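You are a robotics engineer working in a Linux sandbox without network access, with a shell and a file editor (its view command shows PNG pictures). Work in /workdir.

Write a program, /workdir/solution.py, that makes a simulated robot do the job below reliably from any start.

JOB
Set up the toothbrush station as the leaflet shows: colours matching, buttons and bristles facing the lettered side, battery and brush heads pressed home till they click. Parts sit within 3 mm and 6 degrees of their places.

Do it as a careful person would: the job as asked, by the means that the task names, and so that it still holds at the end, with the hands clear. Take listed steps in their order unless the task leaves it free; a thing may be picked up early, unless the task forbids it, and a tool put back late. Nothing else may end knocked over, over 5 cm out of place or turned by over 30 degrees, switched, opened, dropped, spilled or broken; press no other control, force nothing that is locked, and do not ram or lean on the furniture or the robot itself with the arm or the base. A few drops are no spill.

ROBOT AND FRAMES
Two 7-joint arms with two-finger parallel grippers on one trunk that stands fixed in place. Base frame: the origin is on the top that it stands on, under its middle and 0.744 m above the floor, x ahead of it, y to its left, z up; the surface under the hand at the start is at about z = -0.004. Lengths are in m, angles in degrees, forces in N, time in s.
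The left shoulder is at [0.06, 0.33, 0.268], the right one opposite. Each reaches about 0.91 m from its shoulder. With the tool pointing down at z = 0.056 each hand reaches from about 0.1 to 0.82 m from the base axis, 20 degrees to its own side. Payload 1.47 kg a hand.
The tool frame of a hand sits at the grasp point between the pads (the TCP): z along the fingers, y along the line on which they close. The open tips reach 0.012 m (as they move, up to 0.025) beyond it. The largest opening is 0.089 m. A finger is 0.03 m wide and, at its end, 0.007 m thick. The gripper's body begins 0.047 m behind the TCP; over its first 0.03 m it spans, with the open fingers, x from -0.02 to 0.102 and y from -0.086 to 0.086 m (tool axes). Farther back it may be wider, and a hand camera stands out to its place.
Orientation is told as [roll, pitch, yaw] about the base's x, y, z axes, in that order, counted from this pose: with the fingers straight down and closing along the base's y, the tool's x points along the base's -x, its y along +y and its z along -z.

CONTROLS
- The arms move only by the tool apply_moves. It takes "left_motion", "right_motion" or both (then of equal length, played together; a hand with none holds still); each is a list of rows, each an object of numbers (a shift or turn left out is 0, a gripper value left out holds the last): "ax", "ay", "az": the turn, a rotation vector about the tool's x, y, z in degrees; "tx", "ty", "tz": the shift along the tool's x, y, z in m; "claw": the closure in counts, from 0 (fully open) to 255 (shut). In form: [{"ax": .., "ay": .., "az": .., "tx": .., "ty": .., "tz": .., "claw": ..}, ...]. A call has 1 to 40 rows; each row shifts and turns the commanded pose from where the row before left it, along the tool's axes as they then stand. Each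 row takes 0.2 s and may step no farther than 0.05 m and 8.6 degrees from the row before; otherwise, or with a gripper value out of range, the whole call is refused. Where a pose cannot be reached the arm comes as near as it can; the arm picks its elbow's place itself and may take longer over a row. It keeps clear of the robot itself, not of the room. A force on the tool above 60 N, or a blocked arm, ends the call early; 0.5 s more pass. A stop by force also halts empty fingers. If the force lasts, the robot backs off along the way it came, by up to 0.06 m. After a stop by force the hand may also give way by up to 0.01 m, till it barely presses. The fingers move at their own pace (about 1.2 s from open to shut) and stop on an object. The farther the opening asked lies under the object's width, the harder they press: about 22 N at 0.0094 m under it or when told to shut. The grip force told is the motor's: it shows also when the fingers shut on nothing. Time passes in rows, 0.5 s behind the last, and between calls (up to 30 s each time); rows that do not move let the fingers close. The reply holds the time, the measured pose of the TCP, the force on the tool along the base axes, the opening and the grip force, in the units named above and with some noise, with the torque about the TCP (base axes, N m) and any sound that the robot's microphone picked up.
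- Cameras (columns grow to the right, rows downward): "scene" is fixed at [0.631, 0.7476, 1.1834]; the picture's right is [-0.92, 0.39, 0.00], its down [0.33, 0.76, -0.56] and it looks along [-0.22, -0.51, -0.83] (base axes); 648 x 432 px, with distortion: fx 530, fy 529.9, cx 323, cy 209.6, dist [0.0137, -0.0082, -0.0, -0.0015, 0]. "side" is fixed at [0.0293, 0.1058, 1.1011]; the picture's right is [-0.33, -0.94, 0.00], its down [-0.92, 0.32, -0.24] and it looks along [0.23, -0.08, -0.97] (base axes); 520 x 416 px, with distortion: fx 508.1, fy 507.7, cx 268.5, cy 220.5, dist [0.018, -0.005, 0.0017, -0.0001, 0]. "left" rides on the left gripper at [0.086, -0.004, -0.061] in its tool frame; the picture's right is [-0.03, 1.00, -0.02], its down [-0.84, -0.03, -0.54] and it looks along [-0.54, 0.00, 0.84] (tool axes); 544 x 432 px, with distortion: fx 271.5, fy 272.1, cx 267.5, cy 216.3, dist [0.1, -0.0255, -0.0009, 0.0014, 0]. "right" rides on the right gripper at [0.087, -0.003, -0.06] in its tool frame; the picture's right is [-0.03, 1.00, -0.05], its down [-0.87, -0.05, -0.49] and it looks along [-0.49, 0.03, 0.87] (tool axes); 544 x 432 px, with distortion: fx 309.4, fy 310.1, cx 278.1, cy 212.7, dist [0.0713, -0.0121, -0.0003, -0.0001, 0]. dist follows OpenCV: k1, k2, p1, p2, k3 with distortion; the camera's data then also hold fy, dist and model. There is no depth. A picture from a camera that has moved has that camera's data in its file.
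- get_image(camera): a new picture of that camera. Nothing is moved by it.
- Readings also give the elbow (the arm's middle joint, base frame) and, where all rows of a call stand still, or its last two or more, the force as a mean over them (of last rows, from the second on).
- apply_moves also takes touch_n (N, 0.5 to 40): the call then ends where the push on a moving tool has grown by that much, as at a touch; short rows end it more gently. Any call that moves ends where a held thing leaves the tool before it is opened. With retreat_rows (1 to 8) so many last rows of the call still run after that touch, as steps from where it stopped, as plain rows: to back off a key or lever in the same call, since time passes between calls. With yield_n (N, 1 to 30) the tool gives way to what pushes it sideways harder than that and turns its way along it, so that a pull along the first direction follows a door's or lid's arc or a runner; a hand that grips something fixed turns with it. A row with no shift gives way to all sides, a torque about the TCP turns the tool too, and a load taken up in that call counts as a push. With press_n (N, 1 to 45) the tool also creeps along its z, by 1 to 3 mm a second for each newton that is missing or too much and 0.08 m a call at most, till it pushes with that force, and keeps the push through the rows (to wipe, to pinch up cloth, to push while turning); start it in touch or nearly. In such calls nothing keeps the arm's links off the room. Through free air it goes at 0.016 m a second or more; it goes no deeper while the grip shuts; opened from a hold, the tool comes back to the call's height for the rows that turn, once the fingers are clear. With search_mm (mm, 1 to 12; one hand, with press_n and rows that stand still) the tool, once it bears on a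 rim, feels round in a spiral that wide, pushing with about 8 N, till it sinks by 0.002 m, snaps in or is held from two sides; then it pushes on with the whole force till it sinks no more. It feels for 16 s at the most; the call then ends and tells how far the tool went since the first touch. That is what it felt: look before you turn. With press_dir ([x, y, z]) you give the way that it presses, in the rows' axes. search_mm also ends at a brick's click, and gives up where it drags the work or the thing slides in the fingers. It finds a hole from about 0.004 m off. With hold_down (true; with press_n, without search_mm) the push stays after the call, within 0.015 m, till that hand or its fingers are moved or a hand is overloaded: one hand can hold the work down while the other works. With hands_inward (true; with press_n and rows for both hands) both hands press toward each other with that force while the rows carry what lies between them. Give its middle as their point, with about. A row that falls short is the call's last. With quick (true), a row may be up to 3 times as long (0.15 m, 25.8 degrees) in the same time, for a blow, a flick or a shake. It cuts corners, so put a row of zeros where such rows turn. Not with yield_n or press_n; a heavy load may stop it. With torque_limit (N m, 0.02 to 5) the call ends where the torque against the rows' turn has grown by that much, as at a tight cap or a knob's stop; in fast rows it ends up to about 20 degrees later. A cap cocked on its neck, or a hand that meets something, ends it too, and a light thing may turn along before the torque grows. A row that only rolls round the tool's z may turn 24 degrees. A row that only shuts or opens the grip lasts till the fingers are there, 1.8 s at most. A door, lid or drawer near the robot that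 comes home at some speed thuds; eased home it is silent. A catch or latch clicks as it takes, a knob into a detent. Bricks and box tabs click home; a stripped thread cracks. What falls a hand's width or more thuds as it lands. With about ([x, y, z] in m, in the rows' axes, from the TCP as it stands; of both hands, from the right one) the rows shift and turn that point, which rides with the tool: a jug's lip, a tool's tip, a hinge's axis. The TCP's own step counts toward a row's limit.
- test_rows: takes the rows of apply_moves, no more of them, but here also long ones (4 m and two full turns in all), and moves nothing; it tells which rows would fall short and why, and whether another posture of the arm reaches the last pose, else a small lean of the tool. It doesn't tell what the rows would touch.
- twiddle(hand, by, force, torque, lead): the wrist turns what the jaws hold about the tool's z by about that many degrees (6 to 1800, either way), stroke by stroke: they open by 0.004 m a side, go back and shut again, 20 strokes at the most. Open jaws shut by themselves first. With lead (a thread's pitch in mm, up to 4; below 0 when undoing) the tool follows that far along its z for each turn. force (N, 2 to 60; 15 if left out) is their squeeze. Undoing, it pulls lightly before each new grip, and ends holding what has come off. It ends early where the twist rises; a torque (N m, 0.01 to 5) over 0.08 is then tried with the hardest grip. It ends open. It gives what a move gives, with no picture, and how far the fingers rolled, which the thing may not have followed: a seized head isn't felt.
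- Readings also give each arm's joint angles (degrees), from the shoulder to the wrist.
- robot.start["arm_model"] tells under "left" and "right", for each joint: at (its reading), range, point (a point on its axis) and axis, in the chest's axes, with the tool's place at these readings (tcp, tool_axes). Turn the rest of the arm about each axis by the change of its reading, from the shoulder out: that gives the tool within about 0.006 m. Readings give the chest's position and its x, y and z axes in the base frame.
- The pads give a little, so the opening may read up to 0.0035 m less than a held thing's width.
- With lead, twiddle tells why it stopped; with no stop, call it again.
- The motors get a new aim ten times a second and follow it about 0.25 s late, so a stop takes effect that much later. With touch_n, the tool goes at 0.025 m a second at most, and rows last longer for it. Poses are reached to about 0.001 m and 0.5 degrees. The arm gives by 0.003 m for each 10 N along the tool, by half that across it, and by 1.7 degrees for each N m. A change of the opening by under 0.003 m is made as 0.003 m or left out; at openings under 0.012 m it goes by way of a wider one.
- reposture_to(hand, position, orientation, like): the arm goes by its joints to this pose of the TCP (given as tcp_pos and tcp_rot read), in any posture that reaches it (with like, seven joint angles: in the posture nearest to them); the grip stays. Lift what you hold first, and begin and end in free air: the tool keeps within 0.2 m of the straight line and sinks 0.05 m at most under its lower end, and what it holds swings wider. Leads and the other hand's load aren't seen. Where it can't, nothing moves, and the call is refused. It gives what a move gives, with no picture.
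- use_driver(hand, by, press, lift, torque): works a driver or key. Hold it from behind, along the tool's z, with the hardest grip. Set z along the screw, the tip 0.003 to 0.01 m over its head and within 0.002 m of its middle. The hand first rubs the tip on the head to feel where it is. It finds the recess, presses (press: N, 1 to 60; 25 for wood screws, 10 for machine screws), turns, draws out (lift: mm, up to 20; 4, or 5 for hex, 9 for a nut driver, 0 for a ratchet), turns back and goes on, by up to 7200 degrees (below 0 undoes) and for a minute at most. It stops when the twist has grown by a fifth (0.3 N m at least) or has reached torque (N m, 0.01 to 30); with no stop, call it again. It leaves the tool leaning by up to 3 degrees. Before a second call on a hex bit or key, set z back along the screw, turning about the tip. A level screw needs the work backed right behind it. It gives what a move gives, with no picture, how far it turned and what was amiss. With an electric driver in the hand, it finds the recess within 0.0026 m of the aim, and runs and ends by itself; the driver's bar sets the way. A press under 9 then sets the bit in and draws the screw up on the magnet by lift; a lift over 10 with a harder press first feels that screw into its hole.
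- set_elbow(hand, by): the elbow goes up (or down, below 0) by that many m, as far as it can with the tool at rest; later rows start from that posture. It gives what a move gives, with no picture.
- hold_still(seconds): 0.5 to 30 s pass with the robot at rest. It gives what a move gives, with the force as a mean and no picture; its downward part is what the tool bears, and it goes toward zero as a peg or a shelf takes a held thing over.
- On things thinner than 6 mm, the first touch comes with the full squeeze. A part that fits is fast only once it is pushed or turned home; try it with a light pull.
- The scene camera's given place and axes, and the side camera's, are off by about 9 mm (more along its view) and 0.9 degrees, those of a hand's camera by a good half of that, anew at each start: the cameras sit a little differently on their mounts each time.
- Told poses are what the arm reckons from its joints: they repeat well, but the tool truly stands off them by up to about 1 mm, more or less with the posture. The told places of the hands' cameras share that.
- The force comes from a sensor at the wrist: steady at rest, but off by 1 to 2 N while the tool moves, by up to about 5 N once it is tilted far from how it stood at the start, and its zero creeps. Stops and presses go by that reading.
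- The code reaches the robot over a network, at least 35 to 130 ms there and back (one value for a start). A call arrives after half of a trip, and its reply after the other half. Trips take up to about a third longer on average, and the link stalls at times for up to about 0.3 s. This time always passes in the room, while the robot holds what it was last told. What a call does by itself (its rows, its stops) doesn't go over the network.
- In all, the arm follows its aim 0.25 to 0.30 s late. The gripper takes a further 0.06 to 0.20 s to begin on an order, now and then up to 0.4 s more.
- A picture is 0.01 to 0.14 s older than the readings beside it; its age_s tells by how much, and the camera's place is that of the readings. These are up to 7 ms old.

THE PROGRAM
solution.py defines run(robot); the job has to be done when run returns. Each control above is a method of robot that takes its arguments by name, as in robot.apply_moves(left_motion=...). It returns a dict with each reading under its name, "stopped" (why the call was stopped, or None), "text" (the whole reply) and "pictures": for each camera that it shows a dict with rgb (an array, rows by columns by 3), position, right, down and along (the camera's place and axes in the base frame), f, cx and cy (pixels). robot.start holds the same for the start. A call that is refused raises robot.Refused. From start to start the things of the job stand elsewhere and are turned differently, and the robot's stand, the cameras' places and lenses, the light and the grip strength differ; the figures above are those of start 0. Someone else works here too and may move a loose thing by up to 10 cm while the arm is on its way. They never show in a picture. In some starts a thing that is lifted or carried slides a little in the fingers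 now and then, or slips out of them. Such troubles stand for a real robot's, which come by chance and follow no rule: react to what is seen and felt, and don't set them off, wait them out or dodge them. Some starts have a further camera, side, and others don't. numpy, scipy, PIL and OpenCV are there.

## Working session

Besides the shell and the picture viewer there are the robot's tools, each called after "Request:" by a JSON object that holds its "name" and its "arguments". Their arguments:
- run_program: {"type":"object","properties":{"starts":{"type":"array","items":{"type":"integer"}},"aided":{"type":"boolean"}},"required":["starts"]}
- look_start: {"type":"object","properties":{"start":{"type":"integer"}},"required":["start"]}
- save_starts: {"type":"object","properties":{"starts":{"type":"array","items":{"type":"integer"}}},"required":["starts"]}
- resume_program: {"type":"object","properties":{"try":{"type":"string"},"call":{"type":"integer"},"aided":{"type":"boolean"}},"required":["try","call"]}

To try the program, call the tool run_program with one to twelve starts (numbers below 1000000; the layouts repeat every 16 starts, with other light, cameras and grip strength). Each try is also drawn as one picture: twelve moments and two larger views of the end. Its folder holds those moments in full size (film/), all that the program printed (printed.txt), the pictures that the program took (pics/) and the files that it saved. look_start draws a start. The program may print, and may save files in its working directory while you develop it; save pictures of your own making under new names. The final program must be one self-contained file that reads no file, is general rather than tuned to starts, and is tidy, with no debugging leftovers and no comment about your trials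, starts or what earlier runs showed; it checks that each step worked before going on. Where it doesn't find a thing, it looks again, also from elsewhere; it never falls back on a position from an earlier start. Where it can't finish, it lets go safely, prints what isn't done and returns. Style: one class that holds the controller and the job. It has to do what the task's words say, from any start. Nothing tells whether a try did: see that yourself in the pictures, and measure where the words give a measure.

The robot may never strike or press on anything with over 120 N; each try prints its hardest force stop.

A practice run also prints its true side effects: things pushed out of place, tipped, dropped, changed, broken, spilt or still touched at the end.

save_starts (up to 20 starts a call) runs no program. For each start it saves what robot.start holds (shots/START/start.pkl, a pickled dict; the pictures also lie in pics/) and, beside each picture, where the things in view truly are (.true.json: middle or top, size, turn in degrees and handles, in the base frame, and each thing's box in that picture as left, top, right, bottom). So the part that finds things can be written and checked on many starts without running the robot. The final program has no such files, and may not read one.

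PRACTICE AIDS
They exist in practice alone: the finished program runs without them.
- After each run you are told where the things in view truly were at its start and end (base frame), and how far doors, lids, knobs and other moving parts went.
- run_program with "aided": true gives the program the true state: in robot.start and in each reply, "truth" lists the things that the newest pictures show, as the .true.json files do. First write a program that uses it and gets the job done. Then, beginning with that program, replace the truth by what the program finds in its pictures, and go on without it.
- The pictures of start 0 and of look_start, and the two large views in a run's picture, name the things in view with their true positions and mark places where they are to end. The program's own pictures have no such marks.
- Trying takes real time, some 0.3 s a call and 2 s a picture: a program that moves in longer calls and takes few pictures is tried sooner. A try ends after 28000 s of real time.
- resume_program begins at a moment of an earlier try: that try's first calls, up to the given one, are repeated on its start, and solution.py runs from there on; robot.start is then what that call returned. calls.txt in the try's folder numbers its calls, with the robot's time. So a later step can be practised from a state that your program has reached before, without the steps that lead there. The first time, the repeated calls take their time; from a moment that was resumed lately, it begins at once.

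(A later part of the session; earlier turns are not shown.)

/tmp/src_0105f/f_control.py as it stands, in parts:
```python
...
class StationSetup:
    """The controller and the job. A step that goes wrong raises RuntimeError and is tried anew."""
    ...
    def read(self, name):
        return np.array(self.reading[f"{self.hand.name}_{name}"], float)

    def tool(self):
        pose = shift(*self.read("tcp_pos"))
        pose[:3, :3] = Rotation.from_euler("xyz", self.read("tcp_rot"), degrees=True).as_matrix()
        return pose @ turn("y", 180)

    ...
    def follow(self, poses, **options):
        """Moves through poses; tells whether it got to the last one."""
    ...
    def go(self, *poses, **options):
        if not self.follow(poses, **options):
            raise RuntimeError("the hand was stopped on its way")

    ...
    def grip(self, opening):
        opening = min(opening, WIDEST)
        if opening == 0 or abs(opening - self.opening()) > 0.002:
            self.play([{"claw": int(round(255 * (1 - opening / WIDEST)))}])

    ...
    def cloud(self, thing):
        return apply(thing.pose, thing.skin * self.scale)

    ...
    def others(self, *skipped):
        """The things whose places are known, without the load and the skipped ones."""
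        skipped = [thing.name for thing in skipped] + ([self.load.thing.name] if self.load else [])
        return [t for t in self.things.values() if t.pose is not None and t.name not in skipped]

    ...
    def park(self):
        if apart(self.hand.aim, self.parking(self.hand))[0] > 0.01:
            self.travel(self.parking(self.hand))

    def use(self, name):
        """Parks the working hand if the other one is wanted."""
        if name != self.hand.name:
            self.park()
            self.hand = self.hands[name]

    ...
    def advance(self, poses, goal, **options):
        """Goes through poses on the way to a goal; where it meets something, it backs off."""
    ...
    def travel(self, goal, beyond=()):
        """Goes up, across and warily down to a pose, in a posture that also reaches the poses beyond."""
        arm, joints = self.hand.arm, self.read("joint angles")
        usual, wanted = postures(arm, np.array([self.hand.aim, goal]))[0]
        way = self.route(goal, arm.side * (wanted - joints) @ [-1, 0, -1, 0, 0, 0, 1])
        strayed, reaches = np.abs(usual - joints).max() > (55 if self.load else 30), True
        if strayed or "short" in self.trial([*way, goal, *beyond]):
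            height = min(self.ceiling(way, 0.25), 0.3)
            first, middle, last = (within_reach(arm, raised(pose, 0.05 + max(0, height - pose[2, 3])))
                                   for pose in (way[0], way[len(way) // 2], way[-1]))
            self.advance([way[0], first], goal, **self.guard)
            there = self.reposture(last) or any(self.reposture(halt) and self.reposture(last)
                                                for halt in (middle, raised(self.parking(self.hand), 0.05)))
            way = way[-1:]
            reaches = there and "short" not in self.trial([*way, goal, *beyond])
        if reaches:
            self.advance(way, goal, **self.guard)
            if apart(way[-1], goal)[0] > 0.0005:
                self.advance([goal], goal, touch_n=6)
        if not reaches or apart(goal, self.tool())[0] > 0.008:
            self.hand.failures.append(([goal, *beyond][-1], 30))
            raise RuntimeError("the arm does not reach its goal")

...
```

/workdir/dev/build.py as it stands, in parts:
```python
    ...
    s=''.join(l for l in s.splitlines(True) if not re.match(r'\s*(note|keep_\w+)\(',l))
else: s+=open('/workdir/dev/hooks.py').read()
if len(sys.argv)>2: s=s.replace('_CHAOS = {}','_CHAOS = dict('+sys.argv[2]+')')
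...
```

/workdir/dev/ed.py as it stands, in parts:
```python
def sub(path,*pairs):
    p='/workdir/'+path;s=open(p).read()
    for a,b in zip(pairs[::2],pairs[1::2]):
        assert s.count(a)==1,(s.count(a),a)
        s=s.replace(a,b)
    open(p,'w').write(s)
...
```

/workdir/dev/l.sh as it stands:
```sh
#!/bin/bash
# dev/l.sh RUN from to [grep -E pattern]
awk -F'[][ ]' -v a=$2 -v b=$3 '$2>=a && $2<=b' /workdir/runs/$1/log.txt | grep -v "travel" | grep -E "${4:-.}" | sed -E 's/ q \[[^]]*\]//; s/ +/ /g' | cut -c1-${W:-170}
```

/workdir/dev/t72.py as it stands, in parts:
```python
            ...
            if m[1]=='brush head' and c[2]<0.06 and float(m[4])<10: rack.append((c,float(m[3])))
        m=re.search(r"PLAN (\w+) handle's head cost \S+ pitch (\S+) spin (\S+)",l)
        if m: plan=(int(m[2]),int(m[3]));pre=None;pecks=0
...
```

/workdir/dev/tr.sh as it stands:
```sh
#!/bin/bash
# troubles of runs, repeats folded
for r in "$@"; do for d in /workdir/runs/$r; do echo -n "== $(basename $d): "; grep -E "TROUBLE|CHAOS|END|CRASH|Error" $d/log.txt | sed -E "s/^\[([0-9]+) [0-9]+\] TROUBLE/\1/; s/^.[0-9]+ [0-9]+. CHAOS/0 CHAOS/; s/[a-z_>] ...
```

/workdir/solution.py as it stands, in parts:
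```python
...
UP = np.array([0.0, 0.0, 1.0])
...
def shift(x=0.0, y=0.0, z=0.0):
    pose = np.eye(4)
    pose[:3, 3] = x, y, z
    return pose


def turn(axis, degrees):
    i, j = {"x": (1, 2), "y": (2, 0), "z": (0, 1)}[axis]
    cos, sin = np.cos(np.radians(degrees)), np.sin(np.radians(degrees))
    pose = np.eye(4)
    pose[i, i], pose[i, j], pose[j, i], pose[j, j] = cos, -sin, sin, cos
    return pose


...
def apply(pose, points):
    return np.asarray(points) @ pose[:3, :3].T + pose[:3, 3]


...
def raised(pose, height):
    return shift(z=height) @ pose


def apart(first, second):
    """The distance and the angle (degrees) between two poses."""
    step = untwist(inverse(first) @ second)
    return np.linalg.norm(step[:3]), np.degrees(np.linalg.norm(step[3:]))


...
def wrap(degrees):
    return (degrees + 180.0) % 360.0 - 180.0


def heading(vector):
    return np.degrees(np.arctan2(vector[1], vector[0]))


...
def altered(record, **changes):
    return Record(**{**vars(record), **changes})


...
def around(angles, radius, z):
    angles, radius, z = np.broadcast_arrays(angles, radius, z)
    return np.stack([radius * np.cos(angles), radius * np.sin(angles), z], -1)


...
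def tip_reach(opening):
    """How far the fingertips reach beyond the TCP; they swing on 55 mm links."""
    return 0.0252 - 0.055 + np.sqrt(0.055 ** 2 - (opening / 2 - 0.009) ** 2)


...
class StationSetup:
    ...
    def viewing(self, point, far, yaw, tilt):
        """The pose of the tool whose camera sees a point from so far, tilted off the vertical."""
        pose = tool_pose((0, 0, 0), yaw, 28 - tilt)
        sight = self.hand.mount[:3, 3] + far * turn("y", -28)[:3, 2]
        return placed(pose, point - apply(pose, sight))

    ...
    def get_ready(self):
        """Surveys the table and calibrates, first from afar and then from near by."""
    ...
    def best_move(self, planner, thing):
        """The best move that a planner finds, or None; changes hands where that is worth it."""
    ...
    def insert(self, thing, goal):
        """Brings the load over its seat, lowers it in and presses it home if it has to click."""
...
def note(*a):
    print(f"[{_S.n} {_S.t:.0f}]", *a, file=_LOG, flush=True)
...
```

Request:
{"name": "run_program", "arguments": {"starts": [58,59,60,61,62,63,56,57], "aided": true}}

```text
start 58: the program ran to its end; ended at 1504 s after 909 calls; force stops 0; side effects: none; picture: runs/025_start58/film.png
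truly, at the start (base frame, m): station base middle [0.329, 0.063, 0.02], turned -90.0 degrees; blue toothbrush handle middle [0.452, 0.402, 0.078], turned -126.0 degrees; blue brush collar middle [0.228, 0.288, 0.001], turned 71.0 degrees; pink toothbrush handle middle [0.275, 0.257, 0.078], turned -75.0 degrees; pink brush collar middle [0.125, 0.461, 0.001], turned -6.0 degrees; green toothbrush handle middle [0.359, 0.339, 0.078], turned -119.0 degrees; green brush collar middle [0.469, 0.084, 0.001], turned -63.0 degrees; floss box middle [0.151, -0.092, 0.02], turned 143.0 degrees; sand timer middle [0.477, -0.254, 0.037], turned 34.0 degrees; rinse cup middle [0.537, -0.268, 0.035], turned 108.0 degrees; brush head middle [0.358, -0.174, 0.048], turned -81.0 degrees; brush head middle [0.344, -0.207, 0.048], turned -105.0 degrees; brush head middle [0.352, -0.251, 0.048], turned -76.0 degrees; battery pack middle [0.152, 0.004, 0.008], turned -33.0 degrees; leaflet middle [0.61, 0.067, 0.129], turned -90.0 degrees; lid middle [0.665, -0.318, 0.264], turned -46.0 degrees
truly, at the end (base frame, m): station base middle [0.329, 0.063, 0.02], turned -90.0 degrees; blue toothbrush handle middle [0.304, 0.172, 0.1], turned -89.0 degrees; blue brush collar middle [0.304, 0.172, 0.158], turned 57.0 degrees; pink toothbrush handle middle [0.304, 0.112, 0.1], turned -90.0 degrees; pink brush collar middle [0.304, 0.113, 0.158], turned -124.0 degrees; green toothbrush handle middle [0.304, 0.053, 0.1], turned -89.0 degrees; green brush collar middle [0.304, 0.052, 0.158], turned -86.0 degrees; floss box middle [0.373, 0.018, 0.042], turned 90.0 degrees; sand timer middle [0.371, -0.052, 0.059], turned 65.0 degrees; rinse cup middle [0.307, -0.026, 0.057], turned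 93.0 degrees; brush head middle [0.302, 0.112, 0.203], turned -90.0 degrees; brush head middle [0.302, 0.172, 0.203], turned -89.0 degrees; brush head middle [0.302, 0.053, 0.203], turned -89.0 degrees; battery pack middle [0.372, 0.143, 0.036], turned 90.0 degrees; parts bin middle [0.386, -0.485, 0.059], turned -83.0 degrees; parts bin middle [0.398, 0.578, 0.059], turned -100.0 degrees

start 59: the program ran to its end; ended at 1442 s after 916 calls; force stops 0; side effects: none; picture: runs/025_start59/film.png
truly, at the start (base frame, m): station base middle [0.319, -0.094, 0.021], turned -162.0 degrees; blue toothbrush handle middle [0.447, 0.147, 0.076], turned -92.0 degrees; blue brush collar middle [0.276, 0.104, 0.003], turned 77.0 degrees; pink toothbrush handle middle [0.443, 0.197, 0.076], turned -95.0 degrees; pink brush collar middle [0.161, 0.037, 0.003], turned 92.0 degrees; green toothbrush handle middle [0.393, 0.196, 0.076], turned -56.0 degrees; green brush collar middle [0.311, 0.236, 0.003], turned 14.0 degrees; floss box middle [0.2, -0.277, 0.021], turned -82.0 degrees; sand timer middle [0.107, -0.258, 0.037], turned 71.0 degrees; rinse cup middle [0.425, -0.451, 0.035], turned -68.0 degrees; brush head middle [0.344, -0.319, 0.048], turned -107.0 degrees; brush head middle [0.324, -0.341, 0.048], turned -95.0 degrees; brush head middle [0.347, -0.417, 0.048], turned -100.0 degrees; battery pack middle [0.261, -0.48, 0.01], turned 64.0 degrees; lid middle [0.639, -0.43, 0.266], turned -125.0 degrees; laundry detergent middle [0.639, -0.43, 0.141], turned -125.0 degrees
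truly, at the end (base frame, m): station base middle [0.319, -0.094, 0.021], turned -162.0 degrees; blue toothbrush handle middle [0.411, -0.041, 0.097], turned -165.0 degrees; blue brush collar middle [0.412, -0.04, 0.152], turned 79.0 degrees; pink toothbrush handle middle [0.357, -0.058, 0.097], turned -162.0 degrees; pink brush collar middle [0.357, -0.058, 0.152], turned 108.0 degrees; green toothbrush handle middle [0.303, -0.075, 0.097], turned -165.0 degrees; green brush collar middle [0.303, -0.075, 0.152], turned -32.0 degrees; floss box middle [0.291, -0.147, 0.042], turned -163.0 degrees; sand timer middle [0.227, -0.165, 0.058], turned 46.0 degrees; rinse cup middle [0.232, -0.099, 0.056], turned 10.0 degrees; brush head middle [0.302, -0.073, 0.194], turned -163.0 degrees; brush head middle [0.411, -0.039, 0.194], turned -163.0 degrees; brush head middle [0.356, -0.056, 0.194], turned -162.0 degrees; battery pack middle [0.404, -0.111, 0.037], turned 18.0 degrees; parts bin middle [0.334, 0.465, 0.057], turned -93.0 degrees; parts bin middle [0.391, -0.644, 0.057], turned -90.0 degrees

start 60: the program ran to its end; ended at 1344 s after 871 calls; force stops 0; side effects: none; picture: runs/025_start60/film.png
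truly, at the start (base frame, m): station base middle [0.198, -0.037, 0.022], turned 73.0 degrees; blue toothbrush handle middle [0.272, 0.167, 0.08], turned -82.0 degrees; blue brush collar middle [0.427, 0.175, 0.003], turned 92.0 degrees; pink toothbrush handle middle [0.349, 0.083, 0.08], turned -88.0 degrees; pink brush collar middle [0.355, 0.221, 0.003], turned 83.0 degrees; green toothbrush handle middle [0.277, 0.247, 0.08], turned -110.0 degrees; green brush collar middle [0.114, 0.172, 0.003], turned -53.0 degrees; floss box middle [0.49, -0.131, 0.022], turned 163.0 degrees; sand timer middle [0.31, -0.119, 0.039], turned 40.0 degrees; rinse cup middle [0.475, -0.364, 0.036], turned 149.0 degrees; brush head middle [0.356, -0.325, 0.049], turned -85.0 degrees; brush head middle [0.358, -0.355, 0.049], turned -78.0 degrees; brush head middle [0.347, -0.407, 0.049], turned -79.0 degrees; battery pack middle [0.453, -0.081, 0.01], turned 32.0 degrees; leaflet middle [0.647, -0.073, 0.135], turned -85.0 degrees; lid middle [0.694, -0.406, 0.265], turned -107.0 degrees
truly, at the end (base frame, m): station base middle [0.199, -0.038, 0.022], turned 73.0 degrees; blue toothbrush handle middle [0.189, -0.15, 0.102], turned 72.0 degrees; blue brush collar middle [0.19, -0.15, 0.159], turned 49.0 degrees; pink toothbrush handle middle [0.207, -0.094, 0.102], turned 74.0 degrees; pink brush collar middle [0.207, -0.094, 0.159], turned 36.0 degrees; green toothbrush handle middle [0.225, -0.036, 0.102], turned 72.0 degrees; green brush collar middle [0.225, -0.036, 0.159], turned -40.0 degrees; floss box middle [0.17, 0.018, 0.044], turned 73.0 degrees; sand timer middle [0.193, 0.084, 0.061], turned 67.0 degrees; rinse cup middle [0.247, 0.041, 0.058], turned -138.0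 degrees; brush head middle [0.191, -0.151, 0.204], turned 73.0 degrees; brush head middle [0.209, -0.094, 0.205], turned 73.0 degrees; brush head middle [0.227, -0.037, 0.204], turned 74.0 degrees; battery pack middle [0.133, -0.101, 0.038], turned -108.0 degrees; parts bin middle [0.363, 0.459, 0.058], turned -89.0 degrees; parts bin middle [0.408, -0.652, 0.058], turned -89.0 degrees

start 61: the program ran to its end; ended at 1886 s after 1093 calls; force stops 0; side effects: none; picture: runs/025_start61/film.png
truly, at the start (base frame, m): station base middle [0.194, -0.02, 0.013], turned -84.0 degrees; blue toothbrush handle middle [0.35, 0.297, 0.067], turned -55.0 degrees; blue brush collar middle [0.352, 0.193, -0.005], turned -65.0 degrees; pink toothbrush handle middle [0.363, 0.416, 0.067], turned -66.0 degrees; pink brush collar middle [0.262, 0.489, -0.005], turned 136.0 degrees; green toothbrush handle middle [0.362, 0.114, 0.067], turned -62.0 degrees; green brush collar middle [0.477, 0.049, -0.005], turned -178.0 degrees; floss box middle [0.237, -0.313, 0.013], turned -169.0 degrees; sand timer middle [0.209, -0.273, 0.028], turned -29.0 degrees; rinse cup middle [0.095, -0.217, 0.026], turned 101.0 degrees; brush head middle [0.376, -0.198, 0.039], turned -102.0 degrees; brush head middle [0.381, -0.254, 0.039], turned -68.0 degrees; brush head middle [0.394, -0.3, 0.039], turned -95.0 degrees; battery pack middle [0.468, -0.235, 0.001], turned -130.0 degrees; lid middle [0.684, -0.256, 0.258], turned -100.0 degrees; laundry detergent middle [0.684, -0.256, 0.133], turned -100.0 degrees
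truly, at the end (base frame, m): station base middle [0.208, -0.109, 0.013], turned -84.0 degrees; blue toothbrush handle middle [0.174, -0.01, 0.088], turned -82.0 degrees; blue brush collar middle [0.174, -0.01, 0.142], turned -117.0 degrees; pink toothbrush handle middle [0.18, -0.065, 0.088], turned -84.0 degrees; pink brush collar middle [0.18, -0.065, 0.142], turned 99.0 degrees; green toothbrush handle middle [0.186, -0.121, 0.088], turned -83.0 degrees; green brush collar middle [0.186, -0.121, 0.142], turned 143.0 degrees; floss box middle [0.253, -0.147, 0.033], turned 97.0 degrees; sand timer middle [0.259, -0.212, 0.049], turned -38.0 degrees; rinse cup middle [0.197, -0.195, 0.047], turned 122.0 degrees; brush head middle [0.178, -0.065, 0.184], turned -84.0 degrees; brush head middle [0.184, -0.121, 0.183], turned -84.0 degrees; brush head middle [0.172, -0.01, 0.184], turned -83.0 degrees; battery pack middle [0.241, -0.031, 0.028], turned 96.0 degrees; parts bin middle [0.351, 0.613, 0.058], turned -84.0 degrees; parts bin middle [0.429, -0.459, 0.058], turned -101.0 degrees

start 62: the program ran to its end; ended at 1745 s after 1039 calls; force stops 0; side effects: none; picture: runs/025_start62/film.png
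truly, at the start (base frame, m): station base middle [0.202, -0.122, 0.016], turned 2.0 degrees; blue toothbrush handle middle [0.189, 0.09, 0.071], turned -97.0 degrees; blue brush collar middle [0.303, 0.364, -0.002], turned 110.0 degrees; pink toothbrush handle middle [0.296, 0.17, 0.071], turned -52.0 degrees; pink brush collar middle [0.417, 0.315, -0.002], turned -7.0 degrees; green toothbrush handle middle [0.424, 0.231, 0.071], turned -99.0 degrees; green brush collar middle [0.431, 0.12, -0.002], turned 91.0 degrees; floss box middle [0.188, -0.423, 0.016], turned 43.0 degrees; sand timer middle [0.486, -0.159, 0.032], turned 149.0 degrees; rinse cup middle [0.4, 0.023, 0.03], turned -107.0 degrees; brush head middle [0.334, -0.305, 0.043], turned -100.0 degrees; brush head middle [0.32, -0.33, 0.043], turned -104.0 degrees; brush head middle [0.316, -0.431, 0.043], turned -102.0 degrees; battery pack middle [0.374, -0.287, 0.004], turned -82.0 degrees; lid middle [0.633, -0.428, 0.26], turned -131.0 degrees; laundry detergent middle [0.633, -0.428, 0.135], turned -131.0 degrees
truly, at the end (base frame, m): station base middle [0.202, -0.122, 0.016], turned 2.0 degrees; blue toothbrush handle middle [0.098, -0.15, 0.092], turned 3.0 degrees; blue brush collar middle [0.098, -0.15, 0.147], turned -142.0 degrees; pink toothbrush handle middle [0.156, -0.147, 0.092], turned 0.0 degrees; pink brush collar middle [0.156, -0.147, 0.147], turned -37.0 degrees; green toothbrush handle middle [0.213, -0.145, 0.092], turned 2.0 degrees; green brush collar middle [0.213, -0.145, 0.147], turned 48.0 degrees; floss box middle [0.243, -0.079, 0.037], turned -178.0 degrees; sand timer middle [0.31, -0.078, 0.053], turned 166.0 degrees; rinse cup middle [0.289, -0.139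, 0.051], turned -119.0 degrees; brush head middle [0.098, -0.152, 0.19], turned 3.0 degrees; brush head middle [0.156, -0.149, 0.19], turned 3.0 degrees; brush head middle [0.213, -0.147, 0.191], turned 2.0 degrees; battery pack middle [0.124, -0.083, 0.031], turned 3.0 degrees; parts bin middle [0.348, -0.583, 0.052], turned -122.0 degrees; parts bin middle [0.377, 0.485, 0.052], turned -90.0 degrees

start 63: the program ran to its end; ended at 1611 s after 1020 calls; force stops 0; side effects: none; picture: runs/025_start63/film.png
truly, at the start (base frame, m): station base middle [0.319, 0.101, 0.014], turned -90.0 degrees; blue toothbrush handle middle [0.453, 0.4, 0.068], turned -52.0 degrees; blue brush collar middle [0.334, 0.352, -0.003], turned -97.0 degrees; pink toothbrush handle middle [0.486, 0.209, 0.068], turned -113.0 degrees; pink brush collar middle [0.405, 0.373, -0.003], turned -119.0 degrees; green toothbrush handle middle [0.267, 0.275, 0.068], turned -110.0 degrees; green brush collar middle [0.212, 0.196, -0.003], turned -77.0 degrees; floss box middle [0.208, 0.043, 0.014], turned -160.0 degrees; sand timer middle [0.432, -0.252, 0.03], turned -30.0 degrees; rinse cup middle [0.269, -0.245, 0.028], turned -91.0 degrees; brush head middle [0.339, -0.16, 0.041], turned -100.0 degrees; brush head middle [0.329, -0.254, 0.041], turned -81.0 degrees; brush head middle [0.344, -0.297, 0.041], turned -91.0 degrees; battery pack middle [0.452, 0.059, 0.003], turned 116.0 degrees; laundry detergent middle [0.684, -0.327, 0.135], turned -82.0 degrees; leaflet middle [0.638, 0.081, 0.12], turned -93.0 degrees
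truly, at the end (base frame, m): station base middle [0.32, 0.103, 0.014], turned -90.0 degrees; blue toothbrush handle middle [0.297, 0.204, 0.089], turned -87.0 degrees; blue brush collar middle [0.297, 0.205, 0.142], turned 177.0 degrees; pink toothbrush handle middle [0.297, 0.149, 0.089], turned -90.0 degrees; pink brush collar middle [0.297, 0.149, 0.142], turned -164.0 degrees; green toothbrush handle middle [0.297, 0.093, 0.089], turned -87.0 degrees; green brush collar middle [0.297, 0.093, 0.142], turned -92.0 degrees; floss box middle [0.361, 0.061, 0.035], turned -90.0 degrees; sand timer middle [0.359, -0.003, 0.05], turned 0.0 degrees; rinse cup middle [0.301, 0.019, 0.048], turned -45.0 degrees; brush head middle [0.295, 0.149, 0.183], turned -90.0 degrees; brush head middle [0.295, 0.093, 0.183], turned -89.0 degrees; brush head middle [0.295, 0.204, 0.183], turned -89.0 degrees; battery pack middle [0.361, 0.177, 0.029], turned 90.0 degrees; parts bin middle [0.385, -0.512, 0.057], turned -92.0 degrees; parts bin middle [0.421, 0.576, 0.057], turned -92.0 degrees

start 56: the program ran to its end; ended at 1880 s after 1078 calls; force stops 0; side effects: none; picture: runs/025_start56/film.png
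truly, at the start (base frame, m): station base middle [0.195, 0.073, 0.022], turned 85.0 degrees; blue toothbrush handle middle [0.541, 0.309, 0.078], turned -93.0 degrees; blue brush collar middle [0.443, 0.306, 0.003], turned -16.0 degrees; pink toothbrush handle middle [0.355, 0.089, 0.078], turned -59.0 degrees; pink brush collar middle [0.455, 0.08, 0.003], turned 63.0 degrees; green toothbrush handle middle [0.508, 0.229, 0.078], turned -86.0 degrees; green brush collar middle [0.41, 0.311, 0.003], turned -53.0 degrees; floss box middle [0.368, -0.037, 0.022], turned 80.0 degrees; sand timer middle [0.19, -0.361, 0.038], turned 107.0 degrees; rinse cup middle [0.451, -0.322, 0.036], turned -141.0 degrees; brush head middle [0.334, -0.234, 0.049], turned -96.0 degrees; brush head middle [0.333, -0.283, 0.049], turned -104.0 degrees; brush head middle [0.341, -0.318, 0.049], turned -80.0 degrees; battery pack middle [0.393, -0.371, 0.01], turned -45.0 degrees; lid middle [0.676, -0.394, 0.266], turned -134.0 degrees; lid middle [0.745, 0.304, 0.106], turned -84.0 degrees
truly, at the end (base frame, m): station base middle [0.195, 0.073, 0.022], turned 85.0 degrees; blue toothbrush handle middle [0.21, -0.037, 0.1], turned 85.0 degrees; blue brush collar middle [0.211, -0.037, 0.156], turned -74.0 degrees; pink toothbrush handle middle [0.215, 0.021, 0.1], turned 87.0 degrees; pink brush collar middle [0.215, 0.021, 0.156], turned 22.0 degrees; green toothbrush handle middle [0.221, 0.08, 0.1], turned 86.0 degrees; green brush collar middle [0.221, 0.08, 0.156], turned -102.0 degrees; floss box middle [0.156, 0.12, 0.043], turned 86.0 degrees; sand timer middle [0.163, 0.187, 0.06], turned 87.0 degrees; rinse cup middle [0.224, 0.158, 0.057], turned -75.0 degrees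; brush head middle [0.217, 0.021, 0.2], turned 87.0 degrees; brush head middle [0.223, 0.08, 0.2], turned 85.0 degrees; brush head middle [0.212, -0.037, 0.2], turned 86.0 degrees; battery pack middle [0.146, -0.002, 0.037], turned 85.0 degrees; parts bin middle [0.353, -0.498, 0.061], turned -113.0 degrees; parts bin middle [0.455, 0.557, 0.061], turned -91.0 degrees

start 57: the program ran to its end; ended at 1405 s after 874 calls; force stops 0; side effects: none; picture: runs/025_start57/film.png
truly, at the start (base frame, m): station base middle [0.299, -0.064, 0.013], turned -1.0 degrees; blue toothbrush handle middle [0.373, 0.254, 0.067], turned -55.0 degrees; blue brush collar middle [0.487, 0.028, -0.005], turned 136.0 degrees; pink toothbrush handle middle [0.331, 0.181, 0.067], turned -115.0 degrees; pink brush collar middle [0.359, 0.354, -0.005], turned 28.0 degrees; green toothbrush handle middle [0.241, 0.209, 0.067], turned -116.0 degrees; green brush collar middle [0.312, 0.394, -0.005], turned 148.0 degrees; floss box middle [0.508, -0.315, 0.013], turned -60.0 degrees; sand timer middle [0.33, 0.115, 0.028], turned 95.0 degrees; rinse cup middle [0.385, -0.297, 0.026], turned -16.0 degrees; brush head middle [0.303, -0.243, 0.039], turned -107.0 degrees; brush head middle [0.295, -0.29, 0.039], turned -85.0 degrees; brush head middle [0.29, -0.347, 0.039], turned -91.0 degrees; battery pack middle [0.347, -0.452, 0.001], turned 122.0 degrees; leaflet middle [0.632, -0.084, 0.12], turned -95.0 degrees; laundry detergent middle [0.61, -0.439, 0.133], turned -70.0 degrees
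truly, at the end (base frame, m): station base middle [0.3, -0.064, 0.013], turned -1.0 degrees; blue toothbrush handle middle [0.197, -0.085, 0.087], turned 0.0 degrees; blue brush collar middle [0.197, -0.085, 0.141], turned 91.0 degrees; pink toothbrush handle middle [0.254, -0.086, 0.087], turned 0.0 degrees; pink brush collar middle [0.253, -0.086, 0.141], turned -41.0 degrees; green toothbrush handle middle [0.309, -0.088, 0.087], turned -2.0 degrees; green brush collar middle [0.309, -0.087, 0.141], turned 130.0 degrees; floss box middle [0.343, -0.024, 0.033], turned -1.0 degrees; sand timer middle [0.407, -0.026, 0.049], turned 94.0 degrees; rinse cup middle [0.383, -0.085, 0.047], turned 13.0 degrees; brush head middle [0.254, -0.088, 0.183], turned 0.0 degrees; brush head middle [0.197, -0.087, 0.182], turned -2.0 degrees; brush head middle [0.309, -0.089, 0.182], turned -1.0 degrees; battery pack middle [0.226, -0.022, 0.028], turned 0.0 degrees; parts bin middle [0.307, -0.587, 0.058], turned -97.0 degrees; parts bin middle [0.412, 0.503, 0.058], turned -94.0 degrees
```

```bash
cd /workdir && dev/tr.sh '025_*' | cut -c1-700; grep -c "snap\|click" runs/025_*/log.txt | head -8 | tr '\n' ' '; python dev/t72.py '025_*' | head; grep -h "CHECK" runs/025_*/log.txt runs/023_*/log.txt | sed -E "s/^\[[0-9 ]+\] CHECK //; s/(blue|pink|green) //; s/handle's //" | awk '{n[$1]++; s[$1]+=$2; if(!($1 in m)||$2<m[$1])m[$1]=$2}END{for(k in n)print k,n[k],s[k]/n[k],m[k]}'
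```

```text
== 025_start56:  | 820 green-head slipped  | 886 fingers did not close on green-head make_room>set_aside>take>seize | [1078 1880] END real 2198 cpu 591 
== 025_start57:  | [874 1405] END real 1628 cpu 319 
== 025_start58:  | 556 pink collar moved take>seize | 586 hand met something on its way take>seize>travel>advance(x2) | [909 1504] END real 1667 cpu 335 
== 025_start59:  | 268 arm does not reach its goal take>seize>travel | 290 fingers met something beside timer take>seize | 309 arm does not reach its goal take>seize>travel | 634 green collar moved take>seize | [916 1442] END real 1716 cpu 362 
== 025_start60:  | 140 battery slid in fingers  | 141 battery slipped  | [871 1344] END real 1626 cpu 301 
== 025_start61:  | 100 station base is not seen clearly get_ready>calibrate_on | 256 battery slipped  | 606 pink handle slipped  | [1093 1886] END real 2155 cpu 527 
== 025_start62:  | 167 battery slipped  | 197 battery moved make_room>set_aside>take>seize | 907 fingers met something beside green-head take>seize | [1039 1745] END real 2012 cpu 439 
== 025_start63:  | 536 seat of blue collar has moved insert>align | 726 arm does not reach its goal take>seize>travel | [1020 1611] END real 1800 cpu 381 
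runs/025_start56/log.txt:4 runs/025_start57/log.txt:4 runs/025_start58/log.txt:4 runs/025_start59/log.txt:4 runs/025_start60/log.txt:4 runs/025_start61/log.txt:4 runs/025_start62/log.txt:4 runs/025_start63/log.txt:4 24 rms final, lastlook, search [0.8 1.5 1.9] slope [0.1 0.4]
0 17 [ 0.4  0.  -0.6] [0.8 1.  1.4]
180 7 [ 0.4 -0.9 -1.5] [0.7 2.1 2.2]
[[   1.    -5.2   -6.3    0.  -180.     1. ]]
battery 20 0.7855 0.69
floss 33 0.635152 0.41
timer 33 0.763636 0.58
cup 33 0.852727 0.78
head 48 0.753958 0.6
handle 107 0.633832 0.43
collar 48 0.834792 0.54
```

```bash
cd /workdir && W=200 dev/l.sh 025_start58 578 640 "PLAN|TROUBLE|TOUCH|search|truth|gripped" | head -16; echo; W=230 dev/l.sh 025_start59 262 335 "PLAN|TROUBLE|TOUCH|search|truth|gripped|test|REFUSED" | head -30
```

```text
[579 948] search pink collar [87, 88] 1.29 [ 0.2166 0.4859 -0.0026] yaw 0.0 lean 0.0
[581 948] PLAN pink collar cost 5.0 pitch -15 spin -165 open 0.036 [0.3048 0.1124 0.1534] yaw -120.1 lean 0.0
[585 965] . apply l 2 {'touch_n': 6} [0.2158, 0.4913, 0.081] [0.1, -14.9, -74.9] F [-1.1, -0.5, -0.3] w 0.0365 {'stopped': "stopped in row 2 (left hand): TOUCH"}
[597 978] search pink collar [89, 90] 1.54 [ 0.216 0.4869 -0.0026] yaw -0.0 lean 0.0
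[599 978] PLAN pink collar cost 4.9 pitch -15 spin -165 open 0.036 [0.3048 0.1124 0.1534] yaw -120.1 lean 0.0
[603 997] . apply l 2 {'touch_n': 6} [0.2152, 0.4922, 0.08] [0.3, -15.1, -75.1] F [-0.3, -0.2, -0.3] w 0.0365 {'stopped': "stopped in row 2 (left hand): TOUCH"}
[616 1030] search pink collar [91, 92] 1.3 [ 0.2165 0.4862 -0.0026] yaw 0.0 lean 0.0
[618 1030] PLAN pink collar cost 4.9 pitch -15 spin -165 open 0.036 [0.3048 0.1124 0.1534] yaw -120.1 lean 0.0
[623 1066] truth parts bin [0.398, 0.578, 0.059] -100.0 0
[625 1070] . apply l 6 {'touch_n': 2.5} [0.2169, 0.4839, 0.025] [-0.4, -15.0, -74.9] F [-0.8, 0.1, 0.4] w 0.0365 {'stopped': "stopped in row 6 (left hand): TOUCH"}
[627 1072] gripped 0.0185 0.0185
[632 1105] truth pink brush collar [0.303, 0.112, 0.196] -124.0 0
[634 1112] . apply l 24 {'touch_n': 4} [0.3017, 0.1125, 0.1835] [-0.2, -15.2, 164.7] F [-0.4, 0.4, 0.2] w 0.0185 {'stopped': "stopped in row 24 (left hand): TOUCH"}

[263 463] PLAN timer cost 4.6 pitch -36 spin 150 open 0.039 [ 0.2264 -0.1642 0.0204] yaw -12.6 lean 0.0
[265 473] test right hand would fall short: row 5 (row 5: the arm would meet the robot's body; short by 0.027 m and 0.0 degrees; no clear posture reaches the last pose from here; it does with the tool turned by [13.
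[268 476] test right hand would fall short: row 3 (row 3: the arm would meet the robot's body; short by 0.028 m and 0.0 degrees; no clear posture reaches the last pose from here; it does with the tool turned by [13.
[279 485] search timer [44, 45] 1.39 [ 0.106 -0.2578 -0.0004] yaw 0.0 lean 0.0
[281 485] PLAN timer cost 6.4 pitch -36 spin 135 open 0.039 [ 0.2264 -0.1642 0.0204] yaw 2.4 lean 0.0
[283 501] test right hand would fall short: row 9 (row 9: the arm would meet the robot's body; short by 0.023 m and 0.0 degrees; another posture of the arm reaches the last pose)
[290 507] TROUBLE the fingers met something beside the timer attempt>step>move_on>take>seize
[302 520] search timer [47, 48] 1.63 [ 0.1061 -0.2578 -0.0004] yaw -0.0 lean 0.0
[304 520] PLAN timer cost 8.0 pitch -36 spin -180 open 0.039 [ 0.2264 -0.1642 0.0204] yaw -42.6 lean 0.0
[306 535] test right hand would fall short: row 8 (row 8: the arm would meet the robot's body; short by 0.032 m and 0.0 degrees; no clear posture reaches the last pose from here; it does with the tool turned by [21.
[309 538] test right hand would fall short: row 3 (row 3: the arm would meet the robot's body; short by 0.033 m and 0.0 degrees; no clear posture reaches the last pose from here; it does with the tool turned by [21.
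[320 547] search timer [49, 50] 1.38 [ 0.1058 -0.2578 -0.0004] yaw 0.0 lean 0.0
[322 547] PLAN timer cost 8.4 pitch -36 spin 165 open 0.03 [ 0.2264 -0.1642 0.0204] yaw -27.6 lean 0.0
[329 578] gripped 0.0212 0.0216
[334 587] truth sand timer [0.228, -0.163, 0.08] 44.0 0
```

```bash
cd /workdir && cat > /tmp/e4.py <<'EOF'
import sys; sys.path.insert(0,'/workdir/dev')
from ed import *
sub('src/f_control.py','''        arm, joints = self.hand.arm, self.read("joint angles")
        usual, wanted''','''        arm, joints, end = self.hand.arm, self.read("joint angles"), [goal, *beyond][-1]
        usual, wanted''','self.advance([way[0], first], goal, **self.guard)','self.advance([way[0], first], end, **self.guard)',
'self.advance(way, goal, **self.guard)','self.advance(way, end, **self.guard)','self.advance([goal], goal, touch_n=6)','self.advance([goal], end, touch_n=6)',
'self.hand.failures.append(([goal, *beyond][-1], 30))','self.hand.failures.append((end, 30))')
EOF
python /tmp/e4.py && cat > dev/reach.py <<'EOF'

def _job_run(self):
    self.get_ready()
    rng = _S.rng
    for case in range(22):
        name, d, side = [("timer", .082, -1), ("blue collar", .08, 1), ("floss", .092, -1), ("battery", .105, -1), ("cup", .1, -1), ("blue collar", .09, 1), ("floss", .1, -1),
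                         ("timer", .105, 0), ("battery", .115, 0), ("blue collar", .1, 0), ("floss", .11, 0)][case % 11]
        real = self.things[name]; angle = rng.uniform(-75, 75) if side else rng.uniform(-45, 45); yaw = rng.uniform(-90, 90)
        spot = np.array([.06 * abs(side), .33 * side, self.level]) + around(np.radians(angle), d, 0)
        thing = altered(real, name="ghost", pose=shift(*spot) @ turn("z", yaw + angle), bumps=[], missed=[])
        if min(np.hypot(*(self.cloud(o)[:, :2] - spot[:2]).T).min() for o in self.others()) < 0.05: continue
        self.things["ghost"] = thing; result = []; self.guard = {}
        for hand in self.hands.values(): hand.failures = []
        if side: self.use("left" if side > 0 else "right")
        for _ in range(6):
            try:
                self.travel(self.viewing(np.array([.25, .2 * (side or self.hand.arm.side), 0]), 0.35, -90 * self.hand.arm.side, 10))
                pick = self.best_move(self.aside_moves, thing)
                if pick is None:
                    result.append("none")
                    if thing.cramped: break
                    thing.cramped = True; continue
                result.append(f"{self.hand.name[0]} c{pick.cost:.0f} p{pick.pitch} y{wrap(heading(-pick.tool[:3, 0]) - angle):.0f}")
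                rise = self.cloud(thing)[:, 2].max() - apply(pick.tool, UP * tip_reach(pick.width))[2] + 0.02
                self.grip(pick.opening); self.travel(raised(pick.tool, rise), [pick.tool])
                self.hand.failures.append((pick.tool, 5))
                self.follow([raised(pick.tool, 0.003)], touch_n=6)
                if apart(raised(pick.tool, 0.003), self.tool())[0] > 0.002: raise RuntimeError("short")
                self.go(raised(pick.tool, rise)); result.append("OK"); break
            except RuntimeError as e:
                result.append(str(e)[-12:]); self.follow([raised(self.hand.aim, 0.04)])
        note("CASE", name, d, side, "at", round(angle), "yaw", round(yaw), *result)
        del self.things["ghost"]
    self.park()
StationSetup.run = _job_run
EOF
python dev/build.py && cat dev/reach.py >> solution.py
```

```text
2200 lines
```

Request:
{"name": "run_program", "arguments": {"starts": [9,25,15,31], "aided": true}}

```text
start 9: the program ran to its end; ended at 1095 s after 482 calls; force stops 0; side effects: none; picture: runs/026_start9/film.png
truly, at the start (base frame, m): station base middle [0.299, -0.064, 0.013], turned -1.0 degrees; blue toothbrush handle middle [0.373, 0.254, 0.067], turned -55.0 degrees; blue brush collar middle [0.487, 0.028, -0.005], turned 136.0 degrees; pink toothbrush handle middle [0.331, 0.181, 0.067], turned -115.0 degrees; pink brush collar middle [0.359, 0.354, -0.005], turned 28.0 degrees; green toothbrush handle middle [0.241, 0.209, 0.067], turned -116.0 degrees; green brush collar middle [0.312, 0.394, -0.005], turned 148.0 degrees; floss box middle [0.508, -0.315, 0.013], turned -60.0 degrees; sand timer middle [0.33, 0.115, 0.028], turned 95.0 degrees; rinse cup middle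 [0.385, -0.297, 0.026], turned -16.0 degrees; brush head middle [0.303, -0.243, 0.039], turned -107.0 degrees; brush head middle [0.295, -0.29, 0.039], turned -85.0 degrees; brush head middle [0.29, -0.347, 0.039], turned -91.0 degrees; battery pack middle [0.347, -0.452, 0.001], turned 122.0 degrees; laundry detergent middle [0.61, -0.439, 0.133], turned -70.0 degrees; leaflet middle [0.632, -0.084, 0.12], turned -95.0 degrees
truly, at the end (base frame, m): station base middle [0.299, -0.064, 0.013], turned -1.0 degrees; blue toothbrush handle middle [0.373, 0.254, 0.067], turned -55.0 degrees; blue brush collar middle [0.487, 0.028, -0.005], turned 136.0 degrees; pink toothbrush handle middle [0.331, 0.181, 0.067], turned -115.0 degrees; pink brush collar middle [0.359, 0.354, -0.005], turned 28.0 degrees; green toothbrush handle middle [0.241, 0.209, 0.067], turned -116.0 degrees; green brush collar middle [0.312, 0.394, -0.005], turned 148.0 degrees; floss box middle [0.508, -0.315, 0.013], turned -60.0 degrees; sand timer middle [0.33, 0.115, 0.028], turned 95.0 degrees; rinse cup middle [0.385, -0.297, 0.026], turned -16.0 degrees; brush head middle [0.303, -0.243, 0.039], turned -107.0 degrees; brush head middle [0.295, -0.29, 0.039], turned -85.0 degrees; brush head middle [0.29, -0.347, 0.039], turned -91.0 degrees; battery pack middle [0.347, -0.452, 0.001], turned 122.0 degrees; parts bin middle [0.307, -0.587, 0.058], turned -97.0 degrees; parts bin middle [0.412, 0.503, 0.058], turned -94.0 degrees

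start 25: the program ran to its end; ended at 1194 s after 544 calls; force stops 0; side effects: none; picture: runs/026_start25/film.png
truly, at the start (base frame, m): station base middle [0.299, -0.064, 0.013], turned -1.0 degrees; blue toothbrush handle middle [0.373, 0.254, 0.067], turned -55.0 degrees; blue brush collar middle [0.487, 0.028, -0.005], turned 136.0 degrees; pink toothbrush handle middle [0.331, 0.181, 0.067], turned -115.0 degrees; pink brush collar middle [0.359, 0.354, -0.005], turned 28.0 degrees; green toothbrush handle middle [0.241, 0.209, 0.067], turned -116.0 degrees; green brush collar middle [0.312, 0.394, -0.005], turned 148.0 degrees; floss box middle [0.508, -0.315, 0.013], turned -60.0 degrees; sand timer middle [0.33, 0.115, 0.028], turned 95.0 degrees; rinse cup middle [0.385, -0.297, 0.026], turned -16.0 degrees; brush head middle [0.303, -0.243, 0.039], turned -107.0 degrees; brush head middle [0.295, -0.29, 0.039], turned -85.0 degrees; brush head middle [0.29, -0.347, 0.039], turned -91.0 degrees; battery pack middle [0.347, -0.452, 0.001], turned 122.0 degrees; lid middle [0.61, -0.439, 0.258], turned -70.0 degrees; lid middle [0.693, 0.274, 0.104], turned -108.0 degrees
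truly, at the end (base frame, m): station base middle [0.299, -0.064, 0.013], turned -1.0 degrees; blue toothbrush handle middle [0.373, 0.254, 0.067], turned -55.0 degrees; blue brush collar middle [0.487, 0.028, -0.005], turned 136.0 degrees; pink toothbrush handle middle [0.331, 0.181, 0.067], turned -115.0 degrees; pink brush collar middle [0.359, 0.354, -0.005], turned 28.0 degrees; green toothbrush handle middle [0.241, 0.209, 0.067], turned -116.0 degrees; green brush collar middle [0.312, 0.394, -0.005], turned 148.0 degrees; floss box middle [0.508, -0.315, 0.013], turned -60.0 degrees; sand timer middle [0.33, 0.115, 0.028], turned 95.0 degrees; rinse cup middle [0.385, -0.297, 0.026], turned -16.0 degrees; brush head middle [0.303, -0.243, 0.039], turned -107.0 degrees; brush head middle [0.295, -0.29, 0.039], turned -85.0 degrees; brush head middle [0.29, -0.347, 0.039], turned -91.0 degrees; battery pack middle [0.347, -0.452, 0.001], turned 122.0 degrees; parts bin middle [0.307, -0.587, 0.058], turned -97.0 degrees; lid middle [0.61, -0.439, 0.258], turned -70.0 degrees

start 15: the program ran to its end; ended at 1176 s after 528 calls; force stops 0; side effects: none; picture: runs/026_start15/film.png
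truly, at the start (base frame, m): station base middle [0.319, 0.101, 0.014], turned -90.0 degrees; blue toothbrush handle middle [0.453, 0.4, 0.068], turned -52.0 degrees; blue brush collar middle [0.334, 0.352, -0.003], turned -97.0 degrees; pink toothbrush handle middle [0.486, 0.209, 0.068], turned -113.0 degrees; pink brush collar middle [0.405, 0.373, -0.003], turned -119.0 degrees; green toothbrush handle middle [0.267, 0.275, 0.068], turned -110.0 degrees; green brush collar middle [0.212, 0.196, -0.003], turned -77.0 degrees; floss box middle [0.208, 0.043, 0.014], turned -160.0 degrees; sand timer middle [0.432, -0.252, 0.03], turned -30.0 degrees; rinse cup middle [0.269, -0.245, 0.028], turned -91.0 degrees; brush head middle [0.339, -0.16, 0.041], turned -100.0 degrees; brush head middle [0.329, -0.254, 0.041], turned -81.0 degrees; brush head middle [0.344, -0.297, 0.041], turned -91.0 degrees; battery pack middle [0.452, 0.059, 0.003], turned 116.0 degrees; leaflet middle [0.638, 0.081, 0.12], turned -93.0 degrees; lid middle [0.684, -0.327, 0.26], turned -82.0 degrees
truly, at the end (base frame, m): station base middle [0.319, 0.101, 0.014], turned -90.0 degrees; blue toothbrush handle middle [0.453, 0.4, 0.068], turned -52.0 degrees; blue brush collar middle [0.334, 0.352, -0.003], turned -97.0 degrees; pink toothbrush handle middle [0.486, 0.209, 0.068], turned -113.0 degrees; pink brush collar middle [0.405, 0.373, -0.003], turned -119.0 degrees; green toothbrush handle middle [0.267, 0.275, 0.068], turned -110.0 degrees; green brush collar middle [0.212, 0.196, -0.003], turned -77.0 degrees; floss box middle [0.208, 0.043, 0.014], turned -160.0 degrees; sand timer middle [0.432, -0.252, 0.03], turned -30.0 degrees; rinse cup middle [0.269, -0.245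, 0.028], turned -91.0 degrees; brush head middle [0.339, -0.16, 0.041], turned -100.0 degrees; brush head middle [0.329, -0.254, 0.041], turned -81.0 degrees; brush head middle [0.344, -0.297, 0.041], turned -91.0 degrees; battery pack middle [0.452, 0.059, 0.003], turned 116.0 degrees; parts bin middle [0.385, -0.512, 0.057], turned -92.0 degrees; parts bin middle [0.421, 0.576, 0.057], turned -92.0 degrees

start 31: the program ran to its end; ended at 1088 s after 506 calls; force stops 0; side effects: none; picture: runs/026_start31/film.png
truly, at the start (base frame, m): station base middle [0.319, 0.101, 0.014], turned -90.0 degrees; blue toothbrush handle middle [0.453, 0.4, 0.068], turned -52.0 degrees; blue brush collar middle [0.334, 0.352, -0.003], turned -97.0 degrees; pink toothbrush handle middle [0.486, 0.209, 0.068], turned -113.0 degrees; pink brush collar middle [0.405, 0.373, -0.003], turned -119.0 degrees; green toothbrush handle middle [0.267, 0.275, 0.068], turned -110.0 degrees; green brush collar middle [0.212, 0.196, -0.003], turned -77.0 degrees; floss box middle [0.208, 0.043, 0.014], turned -160.0 degrees; sand timer middle [0.432, -0.252, 0.03], turned -30.0 degrees; rinse cup middle [0.269, -0.245, 0.028], turned -91.0 degrees; brush head middle [0.339, -0.16, 0.041], turned -100.0 degrees; brush head middle [0.329, -0.254, 0.041], turned -81.0 degrees; brush head middle [0.344, -0.297, 0.041], turned -91.0 degrees; battery pack middle [0.452, 0.059, 0.003], turned 116.0 degrees; leaflet middle [0.638, 0.081, 0.12], turned -93.0 degrees; lid middle [0.7, 0.393, 0.102], turned -114.0 degrees
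truly, at the end (base frame, m): station base middle [0.319, 0.101, 0.014], turned -90.0 degrees; blue toothbrush handle middle [0.453, 0.4, 0.068], turned -52.0 degrees; blue brush collar middle [0.334, 0.352, -0.003], turned -97.0 degrees; pink toothbrush handle middle [0.486, 0.209, 0.068], turned -113.0 degrees; pink brush collar middle [0.405, 0.373, -0.003], turned -119.0 degrees; green toothbrush handle middle [0.267, 0.275, 0.068], turned -110.0 degrees; green brush collar middle [0.212, 0.196, -0.003], turned -77.0 degrees; floss box middle [0.208, 0.043, 0.014], turned -160.0 degrees; sand timer middle [0.432, -0.252, 0.03], turned -30.0 degrees; rinse cup middle [0.269, -0.245, 0.028], turned -91.0 degrees; brush head middle [0.339, -0.16, 0.041], turned -100.0 degrees; brush head middle [0.329, -0.254, 0.041], turned -81.0 degrees; brush head middle [0.344, -0.297, 0.041], turned -91.0 degrees; battery pack middle [0.452, 0.059, 0.003], turned 116.0 degrees; parts bin middle [0.385, -0.512, 0.057], turned -92.0 degrees; parts bin middle [0.422, 0.576, 0.057], turned -92.0 degrees
```

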